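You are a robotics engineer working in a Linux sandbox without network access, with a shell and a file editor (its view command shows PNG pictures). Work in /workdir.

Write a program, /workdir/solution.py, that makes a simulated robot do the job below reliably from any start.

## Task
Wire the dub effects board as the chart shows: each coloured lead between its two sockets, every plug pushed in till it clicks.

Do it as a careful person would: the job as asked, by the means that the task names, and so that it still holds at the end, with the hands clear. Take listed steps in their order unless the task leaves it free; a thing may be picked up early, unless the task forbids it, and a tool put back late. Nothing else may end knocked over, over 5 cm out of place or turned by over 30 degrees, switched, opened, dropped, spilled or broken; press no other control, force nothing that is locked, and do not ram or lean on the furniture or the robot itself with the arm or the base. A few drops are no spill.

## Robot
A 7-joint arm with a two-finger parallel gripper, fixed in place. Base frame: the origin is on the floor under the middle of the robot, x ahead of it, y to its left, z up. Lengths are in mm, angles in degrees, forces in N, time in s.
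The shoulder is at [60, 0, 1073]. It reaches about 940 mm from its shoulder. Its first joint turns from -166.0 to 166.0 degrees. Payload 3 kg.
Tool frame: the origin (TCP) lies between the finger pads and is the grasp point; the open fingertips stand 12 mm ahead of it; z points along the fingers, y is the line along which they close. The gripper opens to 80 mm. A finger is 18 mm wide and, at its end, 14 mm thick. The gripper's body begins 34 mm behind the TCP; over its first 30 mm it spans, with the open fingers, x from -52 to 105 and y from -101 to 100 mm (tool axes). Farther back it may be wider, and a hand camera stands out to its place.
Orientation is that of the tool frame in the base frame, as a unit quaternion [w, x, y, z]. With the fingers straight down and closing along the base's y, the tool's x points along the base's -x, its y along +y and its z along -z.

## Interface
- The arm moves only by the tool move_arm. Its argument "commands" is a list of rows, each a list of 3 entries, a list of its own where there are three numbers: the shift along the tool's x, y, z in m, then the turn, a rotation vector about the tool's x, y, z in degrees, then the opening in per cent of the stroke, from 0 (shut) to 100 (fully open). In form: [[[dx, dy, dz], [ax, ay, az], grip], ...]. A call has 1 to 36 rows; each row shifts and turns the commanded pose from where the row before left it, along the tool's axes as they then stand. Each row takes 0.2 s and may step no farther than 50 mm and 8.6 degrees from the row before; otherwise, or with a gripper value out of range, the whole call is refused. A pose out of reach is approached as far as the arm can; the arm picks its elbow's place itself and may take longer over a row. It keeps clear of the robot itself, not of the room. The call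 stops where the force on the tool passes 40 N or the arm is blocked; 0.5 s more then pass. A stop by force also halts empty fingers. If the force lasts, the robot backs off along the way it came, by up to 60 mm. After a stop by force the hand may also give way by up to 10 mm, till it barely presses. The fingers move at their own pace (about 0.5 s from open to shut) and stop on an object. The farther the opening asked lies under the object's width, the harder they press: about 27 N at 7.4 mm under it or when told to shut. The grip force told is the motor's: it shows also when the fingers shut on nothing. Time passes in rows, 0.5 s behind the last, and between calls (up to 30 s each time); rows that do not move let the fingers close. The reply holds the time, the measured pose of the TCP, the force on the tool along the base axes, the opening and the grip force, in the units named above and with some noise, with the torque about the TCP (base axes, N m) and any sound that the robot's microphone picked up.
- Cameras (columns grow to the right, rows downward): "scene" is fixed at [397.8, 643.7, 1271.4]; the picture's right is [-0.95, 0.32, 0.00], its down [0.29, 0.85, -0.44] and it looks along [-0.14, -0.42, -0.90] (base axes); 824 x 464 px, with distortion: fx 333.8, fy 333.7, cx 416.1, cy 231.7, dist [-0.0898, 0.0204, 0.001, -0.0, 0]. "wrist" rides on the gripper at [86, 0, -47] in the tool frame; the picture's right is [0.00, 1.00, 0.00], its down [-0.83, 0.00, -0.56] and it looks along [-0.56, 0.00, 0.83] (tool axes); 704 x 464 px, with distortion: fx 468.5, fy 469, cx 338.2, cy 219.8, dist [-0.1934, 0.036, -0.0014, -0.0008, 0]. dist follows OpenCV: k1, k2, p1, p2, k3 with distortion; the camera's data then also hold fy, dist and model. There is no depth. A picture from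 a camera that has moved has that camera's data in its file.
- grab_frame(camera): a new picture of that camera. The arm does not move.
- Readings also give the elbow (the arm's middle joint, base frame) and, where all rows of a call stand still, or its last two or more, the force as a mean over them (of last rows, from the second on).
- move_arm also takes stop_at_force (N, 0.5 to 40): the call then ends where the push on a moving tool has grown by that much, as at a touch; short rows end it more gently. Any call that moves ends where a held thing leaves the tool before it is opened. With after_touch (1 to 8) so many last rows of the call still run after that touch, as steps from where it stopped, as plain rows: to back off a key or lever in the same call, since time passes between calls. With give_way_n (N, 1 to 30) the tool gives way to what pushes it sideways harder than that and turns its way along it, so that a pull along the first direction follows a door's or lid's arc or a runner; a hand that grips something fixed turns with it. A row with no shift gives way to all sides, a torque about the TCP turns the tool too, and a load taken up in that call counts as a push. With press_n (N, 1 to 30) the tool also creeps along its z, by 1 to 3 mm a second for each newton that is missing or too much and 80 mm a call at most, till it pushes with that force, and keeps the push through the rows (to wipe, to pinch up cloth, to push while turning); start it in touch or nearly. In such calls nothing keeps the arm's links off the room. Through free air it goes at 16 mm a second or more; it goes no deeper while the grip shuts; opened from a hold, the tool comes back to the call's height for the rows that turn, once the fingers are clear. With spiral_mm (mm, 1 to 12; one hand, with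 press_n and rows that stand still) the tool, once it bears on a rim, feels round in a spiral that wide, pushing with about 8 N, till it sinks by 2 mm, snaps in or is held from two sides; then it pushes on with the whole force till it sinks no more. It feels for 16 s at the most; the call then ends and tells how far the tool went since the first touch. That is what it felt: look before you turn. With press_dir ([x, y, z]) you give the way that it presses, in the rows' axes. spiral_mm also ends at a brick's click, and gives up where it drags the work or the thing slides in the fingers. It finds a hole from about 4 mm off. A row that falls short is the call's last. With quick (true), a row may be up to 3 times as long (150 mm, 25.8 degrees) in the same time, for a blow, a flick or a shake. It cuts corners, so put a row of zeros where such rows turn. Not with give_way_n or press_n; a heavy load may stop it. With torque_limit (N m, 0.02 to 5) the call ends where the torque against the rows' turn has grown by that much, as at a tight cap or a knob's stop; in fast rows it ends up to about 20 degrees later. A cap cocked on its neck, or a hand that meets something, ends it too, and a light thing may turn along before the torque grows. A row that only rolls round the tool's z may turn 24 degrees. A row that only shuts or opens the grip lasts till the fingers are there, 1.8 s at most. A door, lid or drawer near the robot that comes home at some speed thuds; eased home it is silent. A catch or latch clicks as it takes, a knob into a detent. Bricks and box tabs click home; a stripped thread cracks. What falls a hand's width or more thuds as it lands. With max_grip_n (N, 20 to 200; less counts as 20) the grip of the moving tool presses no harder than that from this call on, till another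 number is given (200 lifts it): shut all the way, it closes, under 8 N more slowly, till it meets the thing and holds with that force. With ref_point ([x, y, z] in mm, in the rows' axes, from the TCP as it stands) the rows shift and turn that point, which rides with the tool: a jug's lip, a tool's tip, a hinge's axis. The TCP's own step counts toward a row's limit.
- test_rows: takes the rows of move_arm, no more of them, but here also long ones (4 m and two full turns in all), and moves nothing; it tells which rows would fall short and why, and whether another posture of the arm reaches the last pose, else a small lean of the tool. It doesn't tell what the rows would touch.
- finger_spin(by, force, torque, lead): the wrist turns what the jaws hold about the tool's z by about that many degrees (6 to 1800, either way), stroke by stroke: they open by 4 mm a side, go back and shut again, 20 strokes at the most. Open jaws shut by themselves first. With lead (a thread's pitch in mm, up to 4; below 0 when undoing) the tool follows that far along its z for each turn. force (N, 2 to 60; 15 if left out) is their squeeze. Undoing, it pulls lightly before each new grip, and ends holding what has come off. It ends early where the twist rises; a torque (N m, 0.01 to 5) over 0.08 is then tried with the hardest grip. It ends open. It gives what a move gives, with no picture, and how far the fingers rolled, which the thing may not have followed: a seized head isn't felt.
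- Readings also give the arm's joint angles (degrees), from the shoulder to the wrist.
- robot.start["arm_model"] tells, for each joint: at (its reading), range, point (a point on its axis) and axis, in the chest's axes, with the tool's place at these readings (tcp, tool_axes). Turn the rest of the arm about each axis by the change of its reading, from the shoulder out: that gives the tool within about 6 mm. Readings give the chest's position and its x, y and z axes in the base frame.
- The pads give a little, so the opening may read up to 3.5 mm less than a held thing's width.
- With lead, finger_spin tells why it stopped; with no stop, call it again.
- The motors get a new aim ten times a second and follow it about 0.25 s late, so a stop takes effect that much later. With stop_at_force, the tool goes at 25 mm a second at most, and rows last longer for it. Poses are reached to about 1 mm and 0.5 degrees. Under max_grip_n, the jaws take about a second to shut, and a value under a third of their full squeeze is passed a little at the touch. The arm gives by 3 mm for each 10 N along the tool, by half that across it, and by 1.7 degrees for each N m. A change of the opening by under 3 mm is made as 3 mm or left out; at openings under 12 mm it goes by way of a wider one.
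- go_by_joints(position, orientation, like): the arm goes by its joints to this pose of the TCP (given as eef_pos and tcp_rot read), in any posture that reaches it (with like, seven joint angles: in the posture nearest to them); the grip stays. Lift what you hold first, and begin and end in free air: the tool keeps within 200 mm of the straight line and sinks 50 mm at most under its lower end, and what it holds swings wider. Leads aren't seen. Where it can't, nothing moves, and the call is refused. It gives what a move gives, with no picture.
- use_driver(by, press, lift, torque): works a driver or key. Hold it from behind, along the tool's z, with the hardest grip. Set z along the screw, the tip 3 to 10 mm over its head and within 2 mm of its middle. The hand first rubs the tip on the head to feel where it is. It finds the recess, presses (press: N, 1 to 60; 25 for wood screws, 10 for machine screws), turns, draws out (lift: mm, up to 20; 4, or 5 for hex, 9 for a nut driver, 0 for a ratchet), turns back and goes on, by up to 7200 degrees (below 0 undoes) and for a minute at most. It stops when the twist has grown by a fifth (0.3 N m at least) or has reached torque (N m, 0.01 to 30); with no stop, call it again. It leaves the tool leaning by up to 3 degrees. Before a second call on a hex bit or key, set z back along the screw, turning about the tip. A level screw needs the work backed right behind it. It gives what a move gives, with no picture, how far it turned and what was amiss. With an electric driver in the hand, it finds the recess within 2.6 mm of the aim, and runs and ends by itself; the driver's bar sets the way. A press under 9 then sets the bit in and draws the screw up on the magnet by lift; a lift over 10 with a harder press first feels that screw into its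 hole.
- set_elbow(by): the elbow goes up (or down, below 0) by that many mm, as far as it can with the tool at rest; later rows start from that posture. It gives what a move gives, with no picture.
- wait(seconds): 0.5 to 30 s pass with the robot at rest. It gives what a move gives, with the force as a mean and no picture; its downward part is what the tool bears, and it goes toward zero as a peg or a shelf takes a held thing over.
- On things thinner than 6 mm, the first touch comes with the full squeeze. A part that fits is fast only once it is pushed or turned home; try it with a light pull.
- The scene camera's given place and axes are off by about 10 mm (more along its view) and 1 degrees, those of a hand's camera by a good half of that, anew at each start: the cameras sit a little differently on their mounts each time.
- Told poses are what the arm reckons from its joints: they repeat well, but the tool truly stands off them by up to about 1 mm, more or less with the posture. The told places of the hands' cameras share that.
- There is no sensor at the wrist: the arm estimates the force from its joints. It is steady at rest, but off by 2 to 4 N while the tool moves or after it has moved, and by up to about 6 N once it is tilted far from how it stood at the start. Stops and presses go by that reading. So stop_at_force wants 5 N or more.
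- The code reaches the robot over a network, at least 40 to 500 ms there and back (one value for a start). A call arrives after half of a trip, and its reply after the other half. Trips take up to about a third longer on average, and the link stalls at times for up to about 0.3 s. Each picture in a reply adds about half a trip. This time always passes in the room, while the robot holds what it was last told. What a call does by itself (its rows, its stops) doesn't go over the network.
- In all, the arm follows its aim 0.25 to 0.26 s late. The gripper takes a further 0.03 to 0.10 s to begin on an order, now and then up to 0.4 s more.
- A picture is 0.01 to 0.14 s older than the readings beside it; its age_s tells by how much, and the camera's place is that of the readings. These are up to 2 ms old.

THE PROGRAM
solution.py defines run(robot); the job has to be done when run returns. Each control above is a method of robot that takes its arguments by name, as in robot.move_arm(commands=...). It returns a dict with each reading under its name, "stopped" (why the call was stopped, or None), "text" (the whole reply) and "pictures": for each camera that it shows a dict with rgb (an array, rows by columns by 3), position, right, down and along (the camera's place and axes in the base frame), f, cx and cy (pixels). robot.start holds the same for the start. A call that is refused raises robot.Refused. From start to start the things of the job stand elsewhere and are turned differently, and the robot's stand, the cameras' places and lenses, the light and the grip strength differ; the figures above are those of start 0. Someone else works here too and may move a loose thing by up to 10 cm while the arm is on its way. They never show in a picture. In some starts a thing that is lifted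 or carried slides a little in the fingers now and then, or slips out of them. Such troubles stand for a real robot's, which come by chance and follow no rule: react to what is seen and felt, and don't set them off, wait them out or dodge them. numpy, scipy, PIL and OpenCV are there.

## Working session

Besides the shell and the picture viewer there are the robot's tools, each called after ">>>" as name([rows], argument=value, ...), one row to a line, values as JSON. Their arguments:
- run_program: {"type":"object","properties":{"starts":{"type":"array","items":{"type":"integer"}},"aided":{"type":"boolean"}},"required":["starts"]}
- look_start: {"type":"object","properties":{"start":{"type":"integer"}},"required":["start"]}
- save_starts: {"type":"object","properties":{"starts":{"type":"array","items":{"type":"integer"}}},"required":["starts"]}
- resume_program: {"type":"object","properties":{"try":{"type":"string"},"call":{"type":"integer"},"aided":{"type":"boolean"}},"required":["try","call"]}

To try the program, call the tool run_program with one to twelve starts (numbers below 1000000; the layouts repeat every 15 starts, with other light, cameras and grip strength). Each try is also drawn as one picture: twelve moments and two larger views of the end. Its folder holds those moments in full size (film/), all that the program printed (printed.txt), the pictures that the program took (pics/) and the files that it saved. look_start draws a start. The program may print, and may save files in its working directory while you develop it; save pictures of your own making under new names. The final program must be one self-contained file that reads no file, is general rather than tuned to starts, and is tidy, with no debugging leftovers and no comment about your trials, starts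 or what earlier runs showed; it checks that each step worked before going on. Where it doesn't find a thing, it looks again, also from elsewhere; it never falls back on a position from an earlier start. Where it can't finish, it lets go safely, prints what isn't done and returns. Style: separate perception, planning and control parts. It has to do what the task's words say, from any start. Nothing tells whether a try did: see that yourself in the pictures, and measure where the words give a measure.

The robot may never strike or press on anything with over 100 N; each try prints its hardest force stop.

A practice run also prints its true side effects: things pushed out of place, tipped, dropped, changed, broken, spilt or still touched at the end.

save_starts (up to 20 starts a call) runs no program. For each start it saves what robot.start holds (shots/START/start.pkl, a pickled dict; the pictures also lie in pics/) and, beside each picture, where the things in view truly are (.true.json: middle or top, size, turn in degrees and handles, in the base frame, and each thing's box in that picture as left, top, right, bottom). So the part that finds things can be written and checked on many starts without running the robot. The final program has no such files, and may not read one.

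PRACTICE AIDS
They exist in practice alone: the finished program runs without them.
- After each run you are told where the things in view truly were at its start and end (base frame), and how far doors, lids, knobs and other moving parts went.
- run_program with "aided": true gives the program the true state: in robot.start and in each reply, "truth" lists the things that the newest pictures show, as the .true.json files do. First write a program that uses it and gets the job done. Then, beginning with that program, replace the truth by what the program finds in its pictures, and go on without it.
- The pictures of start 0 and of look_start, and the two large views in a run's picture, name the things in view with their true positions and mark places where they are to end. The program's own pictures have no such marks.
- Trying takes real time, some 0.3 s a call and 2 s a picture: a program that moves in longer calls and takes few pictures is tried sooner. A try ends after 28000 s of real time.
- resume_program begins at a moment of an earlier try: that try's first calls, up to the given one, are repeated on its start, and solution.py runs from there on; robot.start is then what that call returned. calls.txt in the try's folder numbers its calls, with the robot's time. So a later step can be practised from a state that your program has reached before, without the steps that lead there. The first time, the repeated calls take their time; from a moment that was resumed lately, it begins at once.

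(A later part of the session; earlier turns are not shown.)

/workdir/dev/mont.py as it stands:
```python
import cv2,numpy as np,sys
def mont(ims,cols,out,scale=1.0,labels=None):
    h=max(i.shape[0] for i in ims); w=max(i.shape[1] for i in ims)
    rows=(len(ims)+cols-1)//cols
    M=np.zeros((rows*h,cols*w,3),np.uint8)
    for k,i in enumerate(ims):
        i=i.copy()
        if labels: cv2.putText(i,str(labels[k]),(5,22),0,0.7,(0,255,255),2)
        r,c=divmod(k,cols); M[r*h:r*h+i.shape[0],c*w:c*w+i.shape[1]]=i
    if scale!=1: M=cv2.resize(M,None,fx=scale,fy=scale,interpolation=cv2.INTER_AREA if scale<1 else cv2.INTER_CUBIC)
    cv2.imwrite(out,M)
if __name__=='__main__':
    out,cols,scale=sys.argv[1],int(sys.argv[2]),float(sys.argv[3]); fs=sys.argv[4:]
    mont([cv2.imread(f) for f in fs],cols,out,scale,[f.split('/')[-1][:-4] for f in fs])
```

View /workdir/runs/037_start447/film.png

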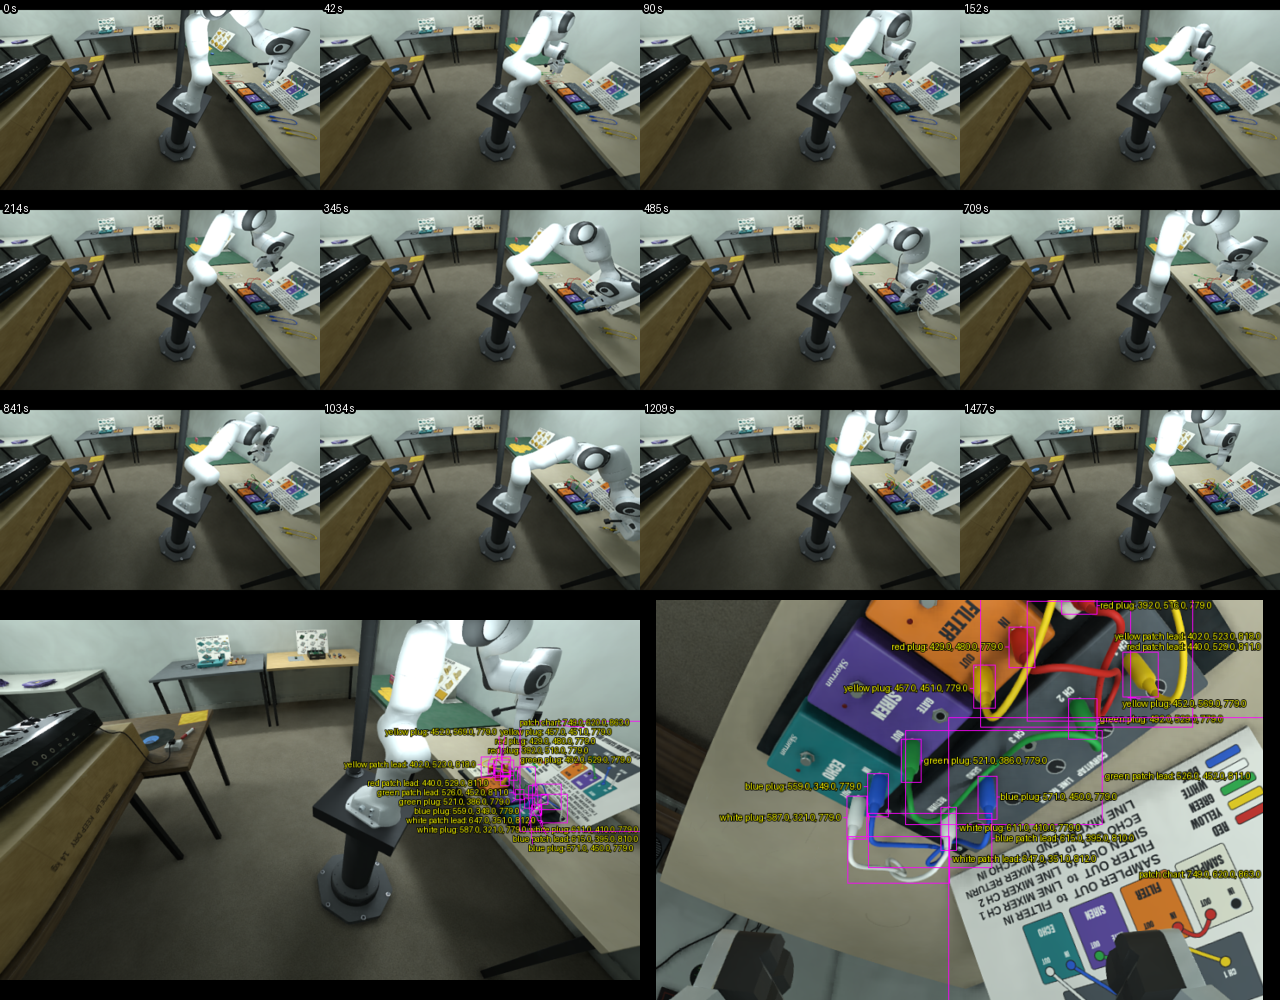

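```bash
cd /workdir && cat runs/037_start447/printed.txt; head -c 900 runs/037_start447/pics/853_wrist.json; echo; python3 - <<'P'
exec(open('/workdir/dev/load.py').read())
fs=sorted(glob.glob('runs/037_start447/pics/*_wrist.png')); print(len(fs))
sel=[f for f in fs if 385<=int(f.split('/')[-1][:3])<=640]
ims=[cv2.imread(f) for f in sel]; lab=[f.split('/')[-1][:3] for f in sel]; print(len(sel))
mont(ims,9,'/workdir/tmp/a.png',0.28,lab)
P
```

```text
green lead: the plug sits badly in the fingers; going on from there
green lead: the plug isn't where it was seen; going on from there
green lead: something is in the fingers' way; going on from there
green lead: the plug sits badly in the fingers; going on from there
green lead: the plug isn't where it was seen; going on from there
green lead: the plug sits badly in the fingers; going on from there
green lead: the plug isn't where it was seen; going on from there
green lead: something is in the fingers' way; going on from there
green lead: the plug isn't where it was seen; going on from there
All five leads are wired.
{"position": [303.1, 441.4, 1021.0], "right": [0.0888, 0.9961, -0.0042], "down": [0.7148, -0.0608, 0.6968], "along": [0.6937, -0.0649, -0.7173], "f": 468.5, "cx": 338.2, "cy": 219.8, "fy": 469.0, "dist": [-0.1934, 0.036, -0.0014, -0.0008, 0], "model": "radial", "age_s": 0.033}
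195
66
```

View /workdir/tmp/a.png

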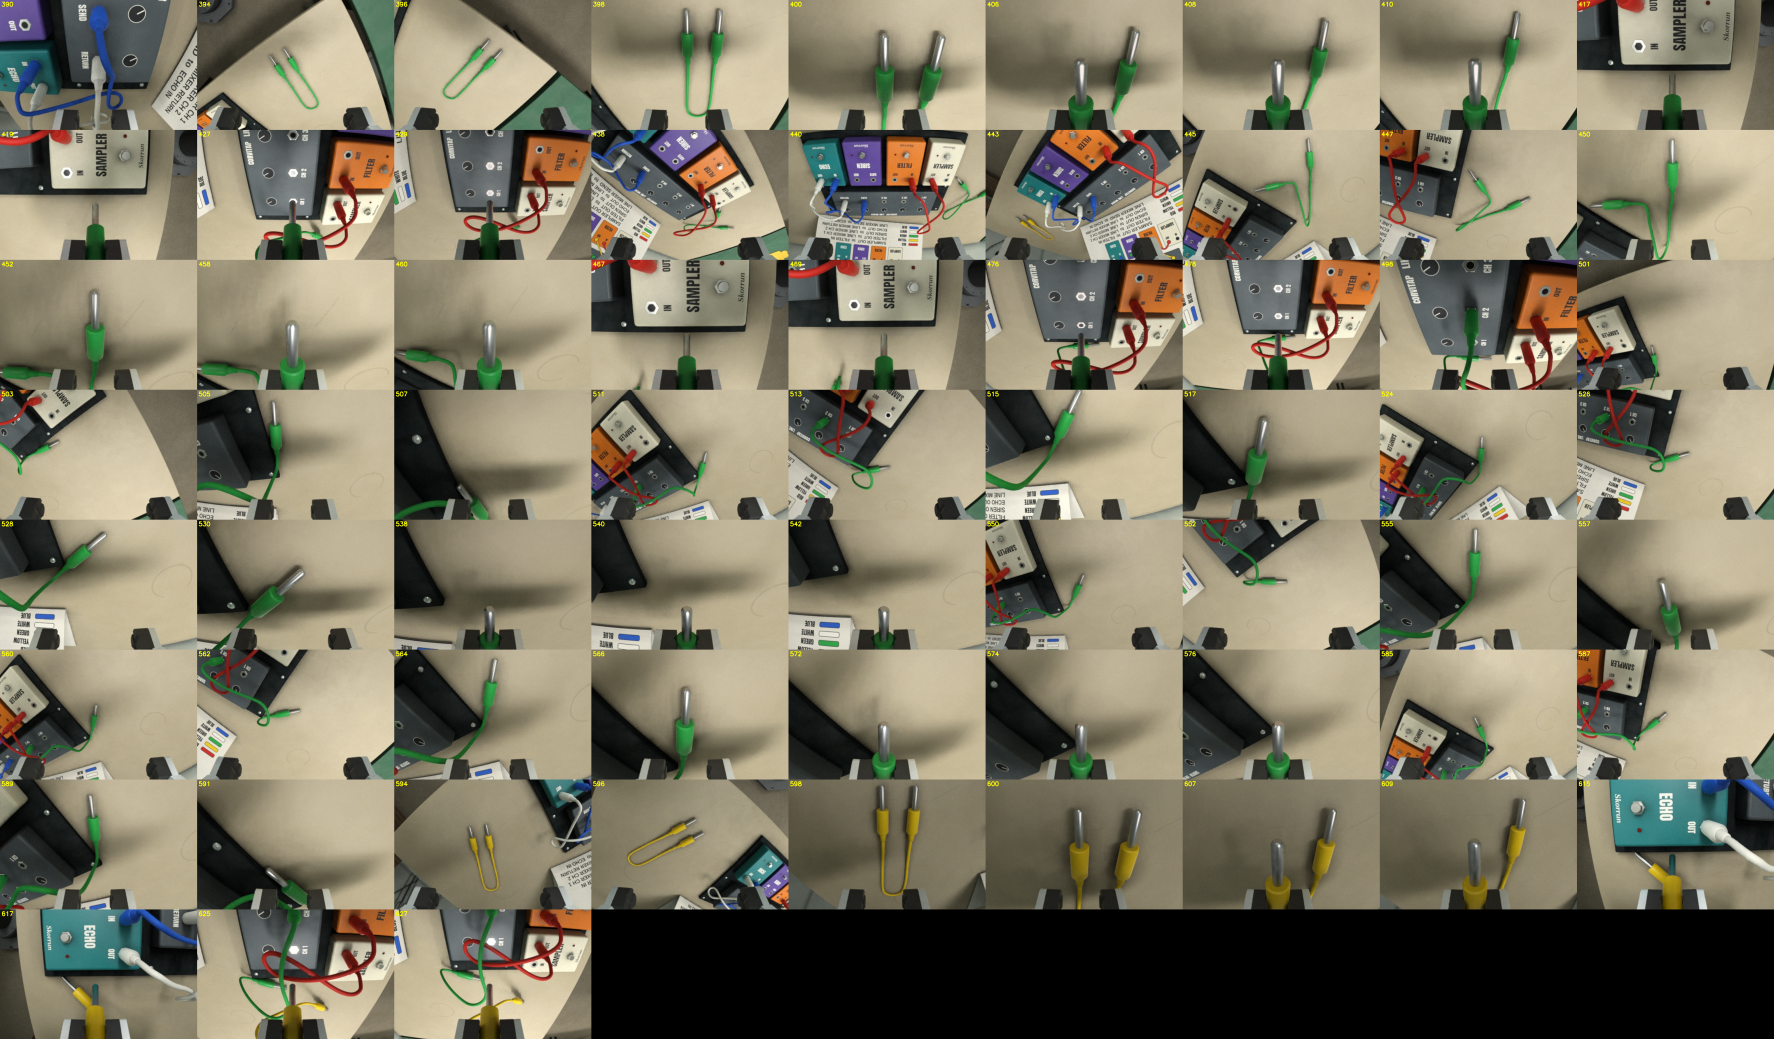

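>>> run_program(starts=[448,449,460,450,451,452,453,454,455,456,457,458])

```text
start 448: the program ran to its end; ended at 1205 s after 664 calls; force stops 0; side effects: none; picture: runs/038_start448/film.png
truly, at the start (base frame, mm): green patch lead middle [89.0, 712.0, 733.0]; green plug middle [17.0, 620.0, 737.0], turned -28.0 degrees; green plug middle [52.0, 601.0, 737.0], turned -28.0 degrees; white patch lead middle [200.0, 636.0, 733.0]; white plug middle [108.0, 562.0, 737.0], turned -41.0 degrees; white plug middle [138.0, 536.0, 737.0], turned -41.0 degrees; red patch lead middle [256.0, 550.0, 733.0]; red plug middle [168.0, 474.0, 737.0], turned -40.0 degrees; red plug middle [198.0, 448.0, 737.0], turned -40.0 degrees; blue patch lead middle [610.0, 255.0, 733.0]; blue plug middle [528.0, 169.0, 737.0], turned -27.0 degrees; blue plug middle [564.0, 151.0, 737.0], turned -27.0 degrees; yellow patch lead middle [743.0, 177.0, 733.0]; yellow plug middle [631.0, 141.0, 737.0], turned -62.0 degrees; yellow plug middle [650.0, 105.0, 737.0], turned -62.0 degrees; patch chart middle [588.0, 619.0, 863.0], turned -43.0 degrees
truly, at the end (base frame, mm): green patch lead middle [468.0, 395.0, 845.0]; green plug middle [421.0, 458.0, 779.0], turned 61.0 degrees; green plug middle [451.0, 315.0, 779.0], turned -150.0 degrees; white patch lead middle [575.0, 286.0, 814.0]; white plug middle [540.0, 339.0, 779.0], turned 120.0 degrees; white plug middle [516.0, 250.0, 779.0], turned -148.0 degrees; red patch lead middle [359.0, 469.0, 810.0]; red plug middle [321.0, 445.0, 779.0], turned 60.0 degrees; red plug middle [358.0, 409.0, 779.0], turned -150.0 degrees; blue patch lead middle [535.0, 323.0, 799.0]; blue plug middle [500.0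, 379.0, 779.0], turned -178.0 degrees; blue plug middle [488.0, 279.0, 779.0], turned -119.0 degrees; yellow patch lead middle [335.0, 441.0, 839.0]; yellow plug middle [382.0, 498.0, 779.0], turned 73.0 degrees; yellow plug middle [386.0, 381.0, 779.0], turned 1.0 degrees; patch chart middle [588.0, 619.0, 863.0], turned -43.0 degrees
blue lead: the fingers don't hold just a plug's barrel; going on from there
white lead: the fingers don't hold just a plug's barrel; going on from there
green lead: the plug sits badly in the fingers; going on from there
All five leads are wired.

start 449: the program ran to its end; ended at 1136 s after 560 calls; force stops 0; side effects: none; picture: runs/038_start449/film.png
truly, at the start (base frame, mm): green patch lead middle [245.0, 705.0, 733.0]; green plug middle [173.0, 613.0, 737.0], turned -28.0 degrees; green plug middle [208.0, 594.0, 737.0], turned -28.0 degrees; white patch lead middle [331.0, 604.0, 733.0]; white plug middle [232.0, 541.0, 737.0], turned -47.0 degrees; white plug middle [259.0, 511.0, 737.0], turned -47.0 degrees; red patch lead middle [421.0, 598.0, 733.0]; red plug middle [328.0, 526.0, 737.0], turned -42.0 degrees; red plug middle [358.0, 499.0, 737.0], turned -42.0 degrees; blue patch lead middle [696.0, 204.0, 733.0]; blue plug middle [604.0, 128.0, 737.0], turned -35.0 degrees; blue plug middle [636.0, 106.0, 737.0], turned -35.0 degrees; yellow patch lead middle [766.0, 111.0, 733.0]; yellow plug middle [700.0, 14.0, 737.0], turned -24.0 degrees; yellow plug middle [737.0, -3.0, 737.0], turned -24.0 degrees
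truly, at the end (base frame, mm): green patch lead middle [490.0, 357.0, 831.0]; green plug middle [557.0, 280.0, 779.0], turned 2.0 degrees; green plug middle [528.0, 423.0, 779.0], turned 60.0 degrees; white patch lead middle [684.0, 250.0, 829.0]; white plug middle [646.0, 304.0, 779.0], turned 88.0 degrees; white plug middle [622.0, 215.0, 779.0], turned -148.0 degrees; red patch lead middle [431.0, 443.0, 834.0]; red plug middle [464.0, 373.0, 779.0], turned 1.0 degrees; red plug middle [427.0, 410.0, 779.0], turned 60.0 degrees; blue patch lead middle [641.0, 288.0, 800.0]; blue plug middle [606.0, 344.0, 779.0], turned -180.0 degrees; blue plug middle [594.0, 243.0, 779.0], turned -150.0 degrees; yellow patch lead middle [444.0, 419.0, 862.0]; yellow plug middle [492.0, 345.0, 779.0], turned 1.0 degrees; yellow plug middle [488.0, 463.0, 779.0], turned 58.0 degrees; patch chart middle [762.0, 549.0, 863.0], turned -54.0 degrees
All five leads are wired.

start 460: the program ran to its end; ended at 1228 s after 631 calls; force stops 0; side effects: none; picture: runs/038_start460/film.png
truly, at the start (base frame, mm): green patch lead middle [172.0, 778.0, 733.0]; green plug middle [62.0, 737.0, 737.0], turned -60.0 degrees; green plug middle [82.0, 703.0, 737.0], turned -59.0 degrees; white patch lead middle [310.0, 739.0, 736.0]; white plug middle [192.0, 744.0, 737.0], turned -83.0 degrees; white plug middle [199.0, 702.0, 737.0], turned -82.0 degrees; red patch lead middle [313.0, 767.0, 739.0]; red plug middle [246.0, 678.0, 737.0], turned 139.0 degrees; red plug middle [276.0, 657.0, 737.0], turned 164.0 degrees; blue patch lead middle [748.0, 382.0, 733.0]; blue plug middle [643.0, 331.0, 737.0], turned -54.0 degrees; blue plug middle [667.0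, 298.0, 737.0], turned -54.0 degrees; yellow patch lead middle [707.0, 251.0, 733.0]; yellow plug middle [618.0, 175.0, 737.0], turned -40.0 degrees; yellow plug middle [649.0, 149.0, 737.0], turned -40.0 degrees
truly, at the end (base frame, mm): green patch lead middle [505.0, 499.0, 848.0]; green plug middle [457.0, 564.0, 779.0], turned 61.0 degrees; green plug middle [486.0, 422.0, 779.0], turned -180.0 degrees; white patch lead middle [590.0, 367.0, 822.0]; white plug middle [576.0, 445.0, 779.0], turned 17.0 degrees; white plug middle [551.0, 357.0, 779.0], turned 31.0 degrees; red patch lead middle [410.0, 568.0, 830.0]; red plug middle [393.0, 515.0, 779.0], turned -1.0 degrees; red plug middle [356.0, 551.0, 779.0], turned -121.0 degrees; blue patch lead middle [573.0, 425.0, 799.0]; blue plug middle [536.0, 485.0, 779.0], turned 179.0 degrees; blue plug middle [523.0, 385.0, 779.0], turned -120.0 degrees; yellow patch lead middle [369.0, 561.0, 856.0]; yellow plug middle [421.0, 487.0, 779.0], turned 1.0 degrees; yellow plug middle [417.0, 604.0, 779.0], turned 58.0 degrees
blue lead: the plug sits badly in the fingers; going on from there
green lead: the plug sits badly in the fingers; going on from there
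All five leads are wired.

start 450: the program ran to its end; ended at 946 s after 554 calls; force stops 0; side effects: none; picture: runs/038_start450/film.png
truly, at the start (base frame, mm): green patch lead middle [153.0, 749.0, 733.0]; green plug middle [38.0, 724.0, 737.0], turned -68.0 degrees; green plug middle [53.0, 687.0, 737.0], turned -68.0 degrees; white patch lead middle [246.0, 746.0, 733.0]; white plug middle [143.0, 688.0, 737.0], turned -51.0 degrees; white plug middle [168.0, 657.0, 737.0], turned -51.0 degrees; red patch lead middle [309.0, 645.0, 733.0]; red plug middle [207.0, 616.0, 737.0], turned -80.0 degrees; red plug middle [213.0, 577.0, 737.0], turned -80.0 degrees; blue patch lead middle [596.0, 309.0, 733.0]; blue plug middle [508.0, 231.0, 737.0], turned -37.0 degrees; blue plug middle [539.0, 206.0, 737.0], turned -38.0 degrees; yellow patch lead middle [659.0, 202.0, 733.0]; yellow plug middle [558.0, 143.0, 737.0], turned -50.0 degrees; yellow plug middle [583.0, 112.0, 737.0], turned -50.0 degrees
truly, at the end (base frame, mm): green patch lead middle [387.0, 454.0, 830.0]; green plug middle [451.0, 386.0, 779.0], turned 1.0 degrees; green plug middle [421.0, 529.0, 779.0], turned 61.0 degrees; white patch lead middle [581.0, 350.0, 821.0]; white plug middle [540.0, 410.0, 779.0], turned 121.0 degrees; white plug middle [516.0, 321.0, 779.0], turned -149.0 degrees; red patch lead middle [293.0, 480.0, 810.0]; red plug middle [321.0, 516.0, 779.0], turned 61.0 degrees; red plug middle [358.0, 480.0, 779.0], turned 90.0 degrees; blue patch lead middle [544.0, 398.0, 816.0]; blue plug middle [501.0, 450.0, 779.0], turned 177.0 degrees; blue plug middle [488.0, 349.0, 779.0], turned -119.0 degrees; yellow patch lead middle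 [338.0, 525.0, 863.0]; yellow plug middle [386.0, 451.0, 779.0], turned 2.0 degrees; yellow plug middle [382.0, 569.0, 779.0], turned 29.0 degrees
All five leads are wired.

start 451: the program ran to its end; ended at 1057 s after 552 calls; force stops 0; side effects: none; picture: runs/038_start451/film.png
truly, at the start (base frame, mm): green patch lead middle [182.0, 783.0, 733.0]; green plug middle [134.0, 676.0, 737.0], turned -14.0 degrees; green plug middle [173.0, 666.0, 737.0], turned -14.0 degrees; white patch lead middle [307.0, 697.0, 733.0]; white plug middle [229.0, 610.0, 737.0], turned -32.0 degrees; white plug middle [262.0, 589.0, 737.0], turned -32.0 degrees; red patch lead middle [315.0, 562.0, 733.0]; red plug middle [219.0, 495.0, 737.0], turned -45.0 degrees; red plug middle [247.0, 467.0, 737.0], turned -45.0 degrees; blue patch lead middle [698.0, 254.0, 733.0]; blue plug middle [597.0, 195.0, 737.0], turned -50.0 degrees; blue plug middle [622.0, 164.0, 737.0], turned -50.0 degrees; yellow patch lead middle [830.0, 135.0, 733.0]; yellow plug middle [715.0, 111.0, 737.0], turned -68.0 degrees; yellow plug middle [730.0, 74.0, 737.0], turned -68.0 degrees
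truly, at the end (base frame, mm): green patch lead middle [416.0, 356.0, 827.0]; green plug middle [486.0, 280.0, 779.0], turned 2.0 degrees; green plug middle [457.0, 423.0, 779.0], turned 61.0 degrees; white patch lead middle [614.0, 249.0, 821.0]; white plug middle [576.0, 304.0, 779.0], turned 121.0 degrees; white plug middle [552.0, 215.0, 779.0], turned -118.0 degrees; red patch lead middle [399.0, 433.0, 810.0]; red plug middle [356.0, 410.0, 779.0], turned 30.0 degrees; red plug middle [393.0, 373.0, 779.0], turned -180.0 degrees; blue patch lead middle [576.0, 292.0, 817.0]; blue plug middle [536.0, 344.0, 779.0], turned -180.0 degrees; blue plug middle [523.0, 243.0, 779.0], turned -119.0 degrees; yellow patch lead middle [439.0, 410.0, 870.0]; yellow plug middle [417.0, 462.0, 779.0], turned 29.0 degrees; yellow plug middle [421.0, 345.0, 779.0], turned 150.0 degrees; patch chart middle [665.0, 554.0, 863.0], turned -41.0 degrees
All five leads are wired.

start 452: the program ran to its end; ended at 1054 s after 607 calls; force stops 0; side effects: none; picture: runs/038_start452/film.png
truly, at the start (base frame, mm): green patch lead middle [262.0, 743.0, 733.0]; green plug middle [145.0, 736.0, 737.0], turned -77.0 degrees; green plug middle [155.0, 697.0, 737.0], turned -77.0 degrees; white patch lead middle [262.0, 575.0, 736.0]; white plug middle [149.0, 547.0, 737.0], turned -67.0 degrees; white plug middle [162.0, 515.0, 737.0], turned -67.0 degrees; red patch lead middle [316.0, 542.0, 736.0]; red plug middle [238.0, 481.0, 737.0], turned -63.0 degrees; red plug middle [257.0, 443.0, 737.0], turned -61.0 degrees; blue patch lead middle [665.0, 143.0, 733.0]; blue plug middle [551.0, 117.0, 737.0], turned -67.0 degrees; blue plug middle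 [567.0, 80.0, 737.0], turned -67.0 degrees; yellow patch lead middle [813.0, 191.0, 733.0]; yellow plug middle [721.0, 119.0, 737.0], turned -42.0 degrees; yellow plug middle [751.0, 92.0, 737.0], turned -42.0 degrees
truly, at the end (base frame, mm): green patch lead middle [432.0, 352.0, 819.0]; green plug middle [486.0, 280.0, 779.0], turned 2.0 degrees; green plug middle [457.0, 423.0, 779.0], turned 60.0 degrees; white patch lead middle [599.0, 243.0, 831.0]; white plug middle [576.0, 304.0, 779.0], turned 119.0 degrees; white plug middle [551.0, 215.0, 779.0], turned 62.0 degrees; red patch lead middle [331.0, 363.0, 823.0]; red plug middle [356.0, 410.0, 779.0], turned 61.0 degrees; red plug middle [393.0, 374.0, 779.0], turned 59.0 degrees; blue patch lead middle [576.0, 284.0, 800.0]; blue plug middle [536.0, 344.0, 779.0], turned 119.0 degrees; blue plug middle [524.0, 243.0, 779.0], turned -119.0 degrees; yellow patch lead middle [438.0, 416.0, 866.0]; yellow plug middle [417.0, 462.0, 779.0], turned 60.0 degrees; yellow plug middle [422.0, 345.0, 779.0], turned 120.0 degrees
All five leads are wired.

start 453: the program ran to its end; ended at 1007 s after 547 calls; force stops 0; side effects: none; picture: runs/038_start453/film.png
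truly, at the start (base frame, mm): green patch lead middle [121.0, 745.0, 733.0]; green plug middle [64.0, 643.0, 737.0], turned -19.0 degrees; green plug middle [102.0, 630.0, 737.0], turned -19.0 degrees; white patch lead middle [242.0, 632.0, 733.0]; white plug middle [146.0, 565.0, 737.0], turned -45.0 degrees; white plug middle [174.0, 537.0, 737.0], turned -45.0 degrees; red patch lead middle [375.0, 609.0, 733.0]; red plug middle [276.0, 546.0, 737.0], turned -47.0 degrees; red plug middle [304.0, 516.0, 737.0], turned -47.0 degrees; blue patch lead middle [716.0, 232.0, 733.0]; blue plug middle [619.0, 165.0, 737.0], turned -45.0 degrees; blue plug middle [647.0, 137.0, 737.0], turned -45.0 degrees; yellow patch lead middle [746.0, 49.0, 733.0]; yellow plug middle [629.0, 36.0, 737.0], turned -74.0 degrees; yellow plug middle [640.0, -2.0, 737.0], turned -74.0 degrees
truly, at the end (base frame, mm): green patch lead middle [507.0, 355.0, 843.0]; green plug middle [457.0, 423.0, 779.0], turned 32.0 degrees; green plug middle [486.0, 280.0, 779.0], turned 152.0 degrees; white patch lead middle [610.0, 252.0, 816.0]; white plug middle [576.0, 304.0, 779.0], turned 120.0 degrees; white plug middle [551.0, 215.0, 779.0], turned -148.0 degrees; red patch lead middle [373.0, 440.0, 816.0]; red plug middle [393.0, 373.0, 779.0], turned 1.0 degrees; red plug middle [356.0, 410.0, 779.0], turned 30.0 degrees; blue patch lead middle [578.0, 292.0, 817.0]; blue plug middle [536.0, 344.0, 779.0], turned 179.0 degrees; blue plug middle [523.0, 243.0, 779.0], turned -120.0 degrees; yellow patch lead middle [372.0, 419.0, 860.0]; yellow plug middle [421.0, 345.0, 779.0], turned 0.0 degrees; yellow plug middle [417.0, 462.0, 779.0], turned 58.0 degrees
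All five leads are wired.

start 454: the program ran to its end; ended at 1415 s after 683 calls; force stops 0; side effects: none; picture: runs/038_start454/film.png
truly, at the start (base frame, mm): green patch lead middle [231.0, 803.0, 733.0]; green plug middle [116.0, 781.0, 737.0], turned -69.0 degrees; green plug middle [130.0, 744.0, 737.0], turned -69.0 degrees; white patch lead middle [202.0, 690.0, 733.0]; white plug middle [94.0, 646.0, 737.0], turned -58.0 degrees; white plug middle [115.0, 612.0, 737.0], turned -58.0 degrees; red patch lead middle [310.0, 653.0, 733.0]; red plug middle [208.0, 595.0, 737.0], turned -51.0 degrees; red plug middle [233.0, 564.0, 737.0], turned -52.0 degrees; blue patch lead middle [656.0, 334.0, 733.0]; blue plug middle [566.0, 258.0, 737.0], turned -40.0 degrees; blue plug middle [596.0, 232.0, 737.0], turned -40.0 degrees; yellow patch lead middle [733.0, 254.0, 733.0]; yellow plug middle [642.0, 180.0, 737.0], turned -41.0 degrees; yellow plug middle [672.0, 154.0, 737.0], turned -41.0 degrees; patch chart middle [696.0, 617.0, 863.0], turned -47.0 degrees
truly, at the end (base frame, mm): green patch lead middle [396.0, 458.0, 819.0]; green plug middle [451.0, 386.0, 779.0], turned -29.0 degrees; green plug middle [421.0, 529.0, 779.0], turned 61.0 degrees; white patch lead middle [580.0, 357.0, 823.0]; white plug middle [540.0, 410.0, 779.0], turned 119.0 degrees; white plug middle [516.0, 321.0, 779.0], turned -119.0 degrees; red patch lead middle [299.0, 467.0, 820.0]; red plug middle [321.0, 516.0, 779.0], turned 63.0 degrees; red plug middle [357.0, 480.0, 779.0], turned 118.0 degrees; blue patch lead middle [537.0, 396.0, 802.0]; blue plug middle [500.0, 450.0, 779.0], turned -180.0 degrees; blue plug middle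 [488.0, 350.0, 779.0], turned -120.0 degrees; yellow patch lead middle [328.0, 528.0, 837.0]; yellow plug middle [386.0, 451.0, 779.0], turned -30.0 degrees; yellow plug middle [382.0, 569.0, 779.0], turned 59.0 degrees
red lead: the fingers don't hold just a plug's barrel; going on from there
green lead: the plug sits badly in the fingers; going on from there
All five leads are wired.

start 455: the program ran to its end; ended at 1238 s after 567 calls; force stops 0; side effects: none; picture: runs/038_start455/film.png
truly, at the start (base frame, mm): green patch lead middle [250.0, 745.0, 733.0]; green plug middle [134.0, 725.0, 737.0], turned -70.0 degrees; green plug middle [148.0, 688.0, 737.0], turned -70.0 degrees; white patch lead middle [191.0, 599.0, 733.0]; white plug middle [94.0, 533.0, 737.0], turned -46.0 degrees; white plug middle [122.0, 504.0, 737.0], turned -46.0 degrees; red patch lead middle [306.0, 509.0, 733.0]; red plug middle [203.0, 457.0, 737.0], turned -56.0 degrees; red plug middle [225.0, 424.0, 737.0], turned -56.0 degrees; blue patch lead middle [637.0, 168.0, 733.0]; blue plug middle [530.0, 121.0, 737.0], turned -56.0 degrees; blue plug middle [553.0, 88.0, 737.0], turned -56.0 degrees; yellow patch lead middle [717.0, 137.0, 733.0]; yellow plug middle [661.0, 33.0, 737.0], turned -18.0 degrees; yellow plug middle [699.0, 21.0, 737.0], turned -18.0 degrees; patch chart middle [672.0, 610.0, 863.0], turned -46.0 degrees
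truly, at the end (base frame, mm): green patch lead middle [509.0, 356.0, 843.0]; green plug middle [457.0, 423.0, 779.0], turned 61.0 degrees; green plug middle [486.0, 280.0, 779.0], turned -148.0 degrees; white patch lead middle [622.0, 249.0, 832.0]; white plug middle [552.0, 215.0, 779.0], turned -118.0 degrees; white plug middle [576.0, 304.0, 779.0], turned 0.0 degrees; red patch lead middle [341.0, 358.0, 862.0]; red plug middle [357.0, 410.0, 779.0], turned 63.0 degrees; red plug middle [393.0, 373.0, 779.0], turned 90.0 degrees; blue patch lead middle [575.0, 281.0, 804.0]; blue plug middle [536.0, 344.0, 779.0], turned 180.0 degrees; blue plug middle [523.0, 243.0, 779.0], turned -120.0 degrees; yellow patch lead middle [374.0, 420.0, 862.0]; yellow plug middle [421.0, 345.0, 779.0], turned 1.0 degrees; yellow plug middle [417.0, 462.0, 779.0], turned 29.0 degrees
green lead: the plug sits badly in the fingers; going on from there
All five leads are wired.

start 456: the program ran to its end; ended at 1033 s after 560 calls; force stops 0; side effects: none; picture: runs/038_start456/film.png
truly, at the start (base frame, mm): green patch lead middle [178.0, 743.0, 733.0]; green plug middle [84.0, 674.0, 737.0], turned -44.0 degrees; green plug middle [113.0, 646.0, 737.0], turned -44.0 degrees; white patch lead middle [226.0, 537.0, 733.0]; white plug middle [113.0, 515.0, 737.0], turned -65.0 degrees; white plug middle [126.0, 473.0, 737.0], turned -70.0 degrees; red patch lead middle [289.0, 533.0, 736.0]; red plug middle [206.0, 451.0, 737.0], turned -39.0 degrees; red plug middle [231.0, 432.0, 737.0], turned -39.0 degrees; blue patch lead middle [666.0, 252.0, 733.0]; blue plug middle [594.0, 158.0, 737.0], turned -15.0 degrees; blue plug middle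 [632.0, 148.0, 737.0], turned -15.0 degrees; yellow patch lead middle [641.0, 78.0, 733.0]; yellow plug middle [597.0, -32.0, 737.0], turned -9.0 degrees; yellow plug middle [636.0, -38.0, 737.0], turned -9.0 degrees
truly, at the end (base frame, mm): green patch lead middle [471.0, 320.0, 849.0]; green plug middle [421.0, 387.0, 779.0], turned 62.0 degrees; green plug middle [451.0, 245.0, 779.0], turned -179.0 degrees; white patch lead middle [579.0, 212.0, 822.0]; white plug middle [540.0, 269.0, 779.0], turned 90.0 degrees; white plug middle [516.0, 180.0, 779.0], turned -119.0 degrees; red patch lead middle [366.0, 394.0, 811.0]; red plug middle [321.0, 375.0, 779.0], turned 59.0 degrees; red plug middle [358.0, 338.0, 779.0], turned -180.0 degrees; blue patch lead middle [536.0, 246.0, 807.0]; blue plug middle [500.0, 308.0, 779.0], turned 180.0 degrees; blue plug middle [488.0, 208.0, 779.0], turned -150.0 degrees; yellow patch lead middle [341.0, 388.0, 864.0]; yellow plug middle [386.0, 310.0, 779.0], turned 1.0 degrees; yellow plug middle [382.0, 427.0, 779.0], turned 58.0 degrees
All five leads are wired.

start 457: the program ran to its end; ended at 1224 s after 571 calls; force stops 0; side effects: none; picture: runs/038_start457/film.png
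truly, at the start (base frame, mm): green patch lead middle [207.0, 739.0, 735.0]; green plug middle [100.0, 694.0, 737.0], turned -57.0 degrees; green plug middle [121.0, 659.0, 738.0], turned -55.0 degrees; white patch lead middle [193.0, 692.0, 733.0]; white plug middle [126.0, 595.0, 737.0], turned -26.0 degrees; white plug middle [163.0, 580.0, 737.0], turned -24.0 degrees; red patch lead middle [315.0, 621.0, 733.0]; red plug middle [233.0, 537.0, 737.0], turned -34.0 degrees; red plug middle [266.0, 514.0, 737.0], turned -34.0 degrees; blue patch lead middle [654.0, 246.0, 733.0]; blue plug middle [546.0, 200.0, 737.0], turned -57.0 degrees; blue plug middle [568.0, 167.0, 737.0], turned -57.0 degrees; yellow patch lead middle [830.0, 191.0, 733.0]; yellow plug middle [720.0, 150.0, 737.0], turned -60.0 degrees; yellow plug middle [740.0, 115.0, 737.0], turned -60.0 degrees
truly, at the end (base frame, mm): green patch lead middle [419.0, 431.0, 826.0]; green plug middle [486.0, 351.0, 779.0], turned 1.0 degrees; green plug middle [457.0, 494.0, 779.0], turned 60.0 degrees; white patch lead middle [613.0, 317.0, 820.0]; white plug middle [576.0, 375.0, 779.0], turned 119.0 degrees; white plug middle [551.0, 286.0, 779.0], turned -148.0 degrees; red patch lead middle [404.0, 492.0, 813.0]; red plug middle [356.0, 481.0, 779.0], turned 60.0 degrees; red plug middle [393.0, 444.0, 779.0], turned -180.0 degrees; blue patch lead middle [575.0, 363.0, 809.0]; blue plug middle [536.0, 415.0, 779.0], turned -180.0 degrees; blue plug middle [523.0, 314.0, 779.0], turned -149.0 degrees; yellow patch lead middle [371.0, 492.0, 859.0]; yellow plug middle [421.0, 416.0, 779.0], turned -1.0 degrees; yellow plug middle [417.0, 533.0, 779.0], turned 28.0 degrees
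All five leads are wired.

start 458: the program ran to its end; ended at 1392 s after 698 calls; force stops 0; side effects: none; picture: runs/038_start458/film.png
truly, at the start (base frame, mm): green patch lead middle [304.0, 772.0, 733.0]; green plug middle [203.0, 714.0, 737.0], turned -50.0 degrees; green plug middle [228.0, 683.0, 737.0], turned -50.0 degrees; white patch lead middle [354.0, 668.0, 734.0]; white plug middle [253.0, 610.0, 737.0], turned -49.0 degrees; white plug middle [278.0, 576.0, 738.0], turned -50.0 degrees; red patch lead middle [345.0, 618.0, 735.0]; red plug middle [297.0, 510.0, 737.0], turned -14.0 degrees; red plug middle [338.0, 501.0, 737.0], turned -12.0 degrees; blue patch lead middle [739.0, 279.0, 738.0]; blue plug middle [679.0, 180.0, 737.0], turned -22.0 degrees; blue plug middle [716.0, 165.0, 737.0], turned -22.0 degrees; yellow patch lead middle [761.0, 138.0, 733.0]; yellow plug middle [711.0, 32.0, 737.0], turned -15.0 degrees; yellow plug middle [750.0, 21.0, 737.0], turned -15.0 degrees
truly, at the end (base frame, mm): green patch lead middle [543.0, 318.0, 824.0]; green plug middle [528.0, 423.0, 779.0], turned 66.0 degrees; green plug middle [557.0, 280.0, 779.0], turned 30.0 degrees; white patch lead middle [666.0, 259.0, 803.0]; white plug middle [646.0, 304.0, 779.0], turned -151.0 degrees; white plug middle [622.0, 215.0, 779.0], turned -118.0 degrees; red patch lead middle [487.0, 402.0, 823.0]; red plug middle [464.0, 373.0, 779.0], turned -30.0 degrees; red plug middle [427.0, 410.0, 779.0], turned 28.0 degrees; blue patch lead middle [644.0, 281.0, 803.0]; blue plug middle [607.0, 344.0, 779.0], turned 179.0 degrees; blue plug middle [594.0, 243.0, 779.0], turned -120.0 degrees; yellow patch lead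 middle [442.0, 420.0, 860.0]; yellow plug middle [492.0, 345.0, 779.0], turned 1.0 degrees; yellow plug middle [488.0, 462.0, 779.0], turned 59.0 degrees
white lead: the held plug isn't seen clearly; going on from there
white lead: the fingers don't hold just a plug's barrel; going on from there
green lead: the plug sits badly in the fingers; going on from there
All five leads are wired.
```

```bash
cd /workdir && md5sum solution.py tmp/final_037.py && wc -l solution.py && python3 -c "import ast;ast.parse(open('solution.py').read());print('ok')" && grep -n "open(\|truth\|pickle" solution.py | head
```

```text
3e90014669968a15d9ba0894c59b97aa  solution.py
3e90014669968a15d9ba0894c59b97aa  tmp/final_037.py
1924 solution.py
ok
```

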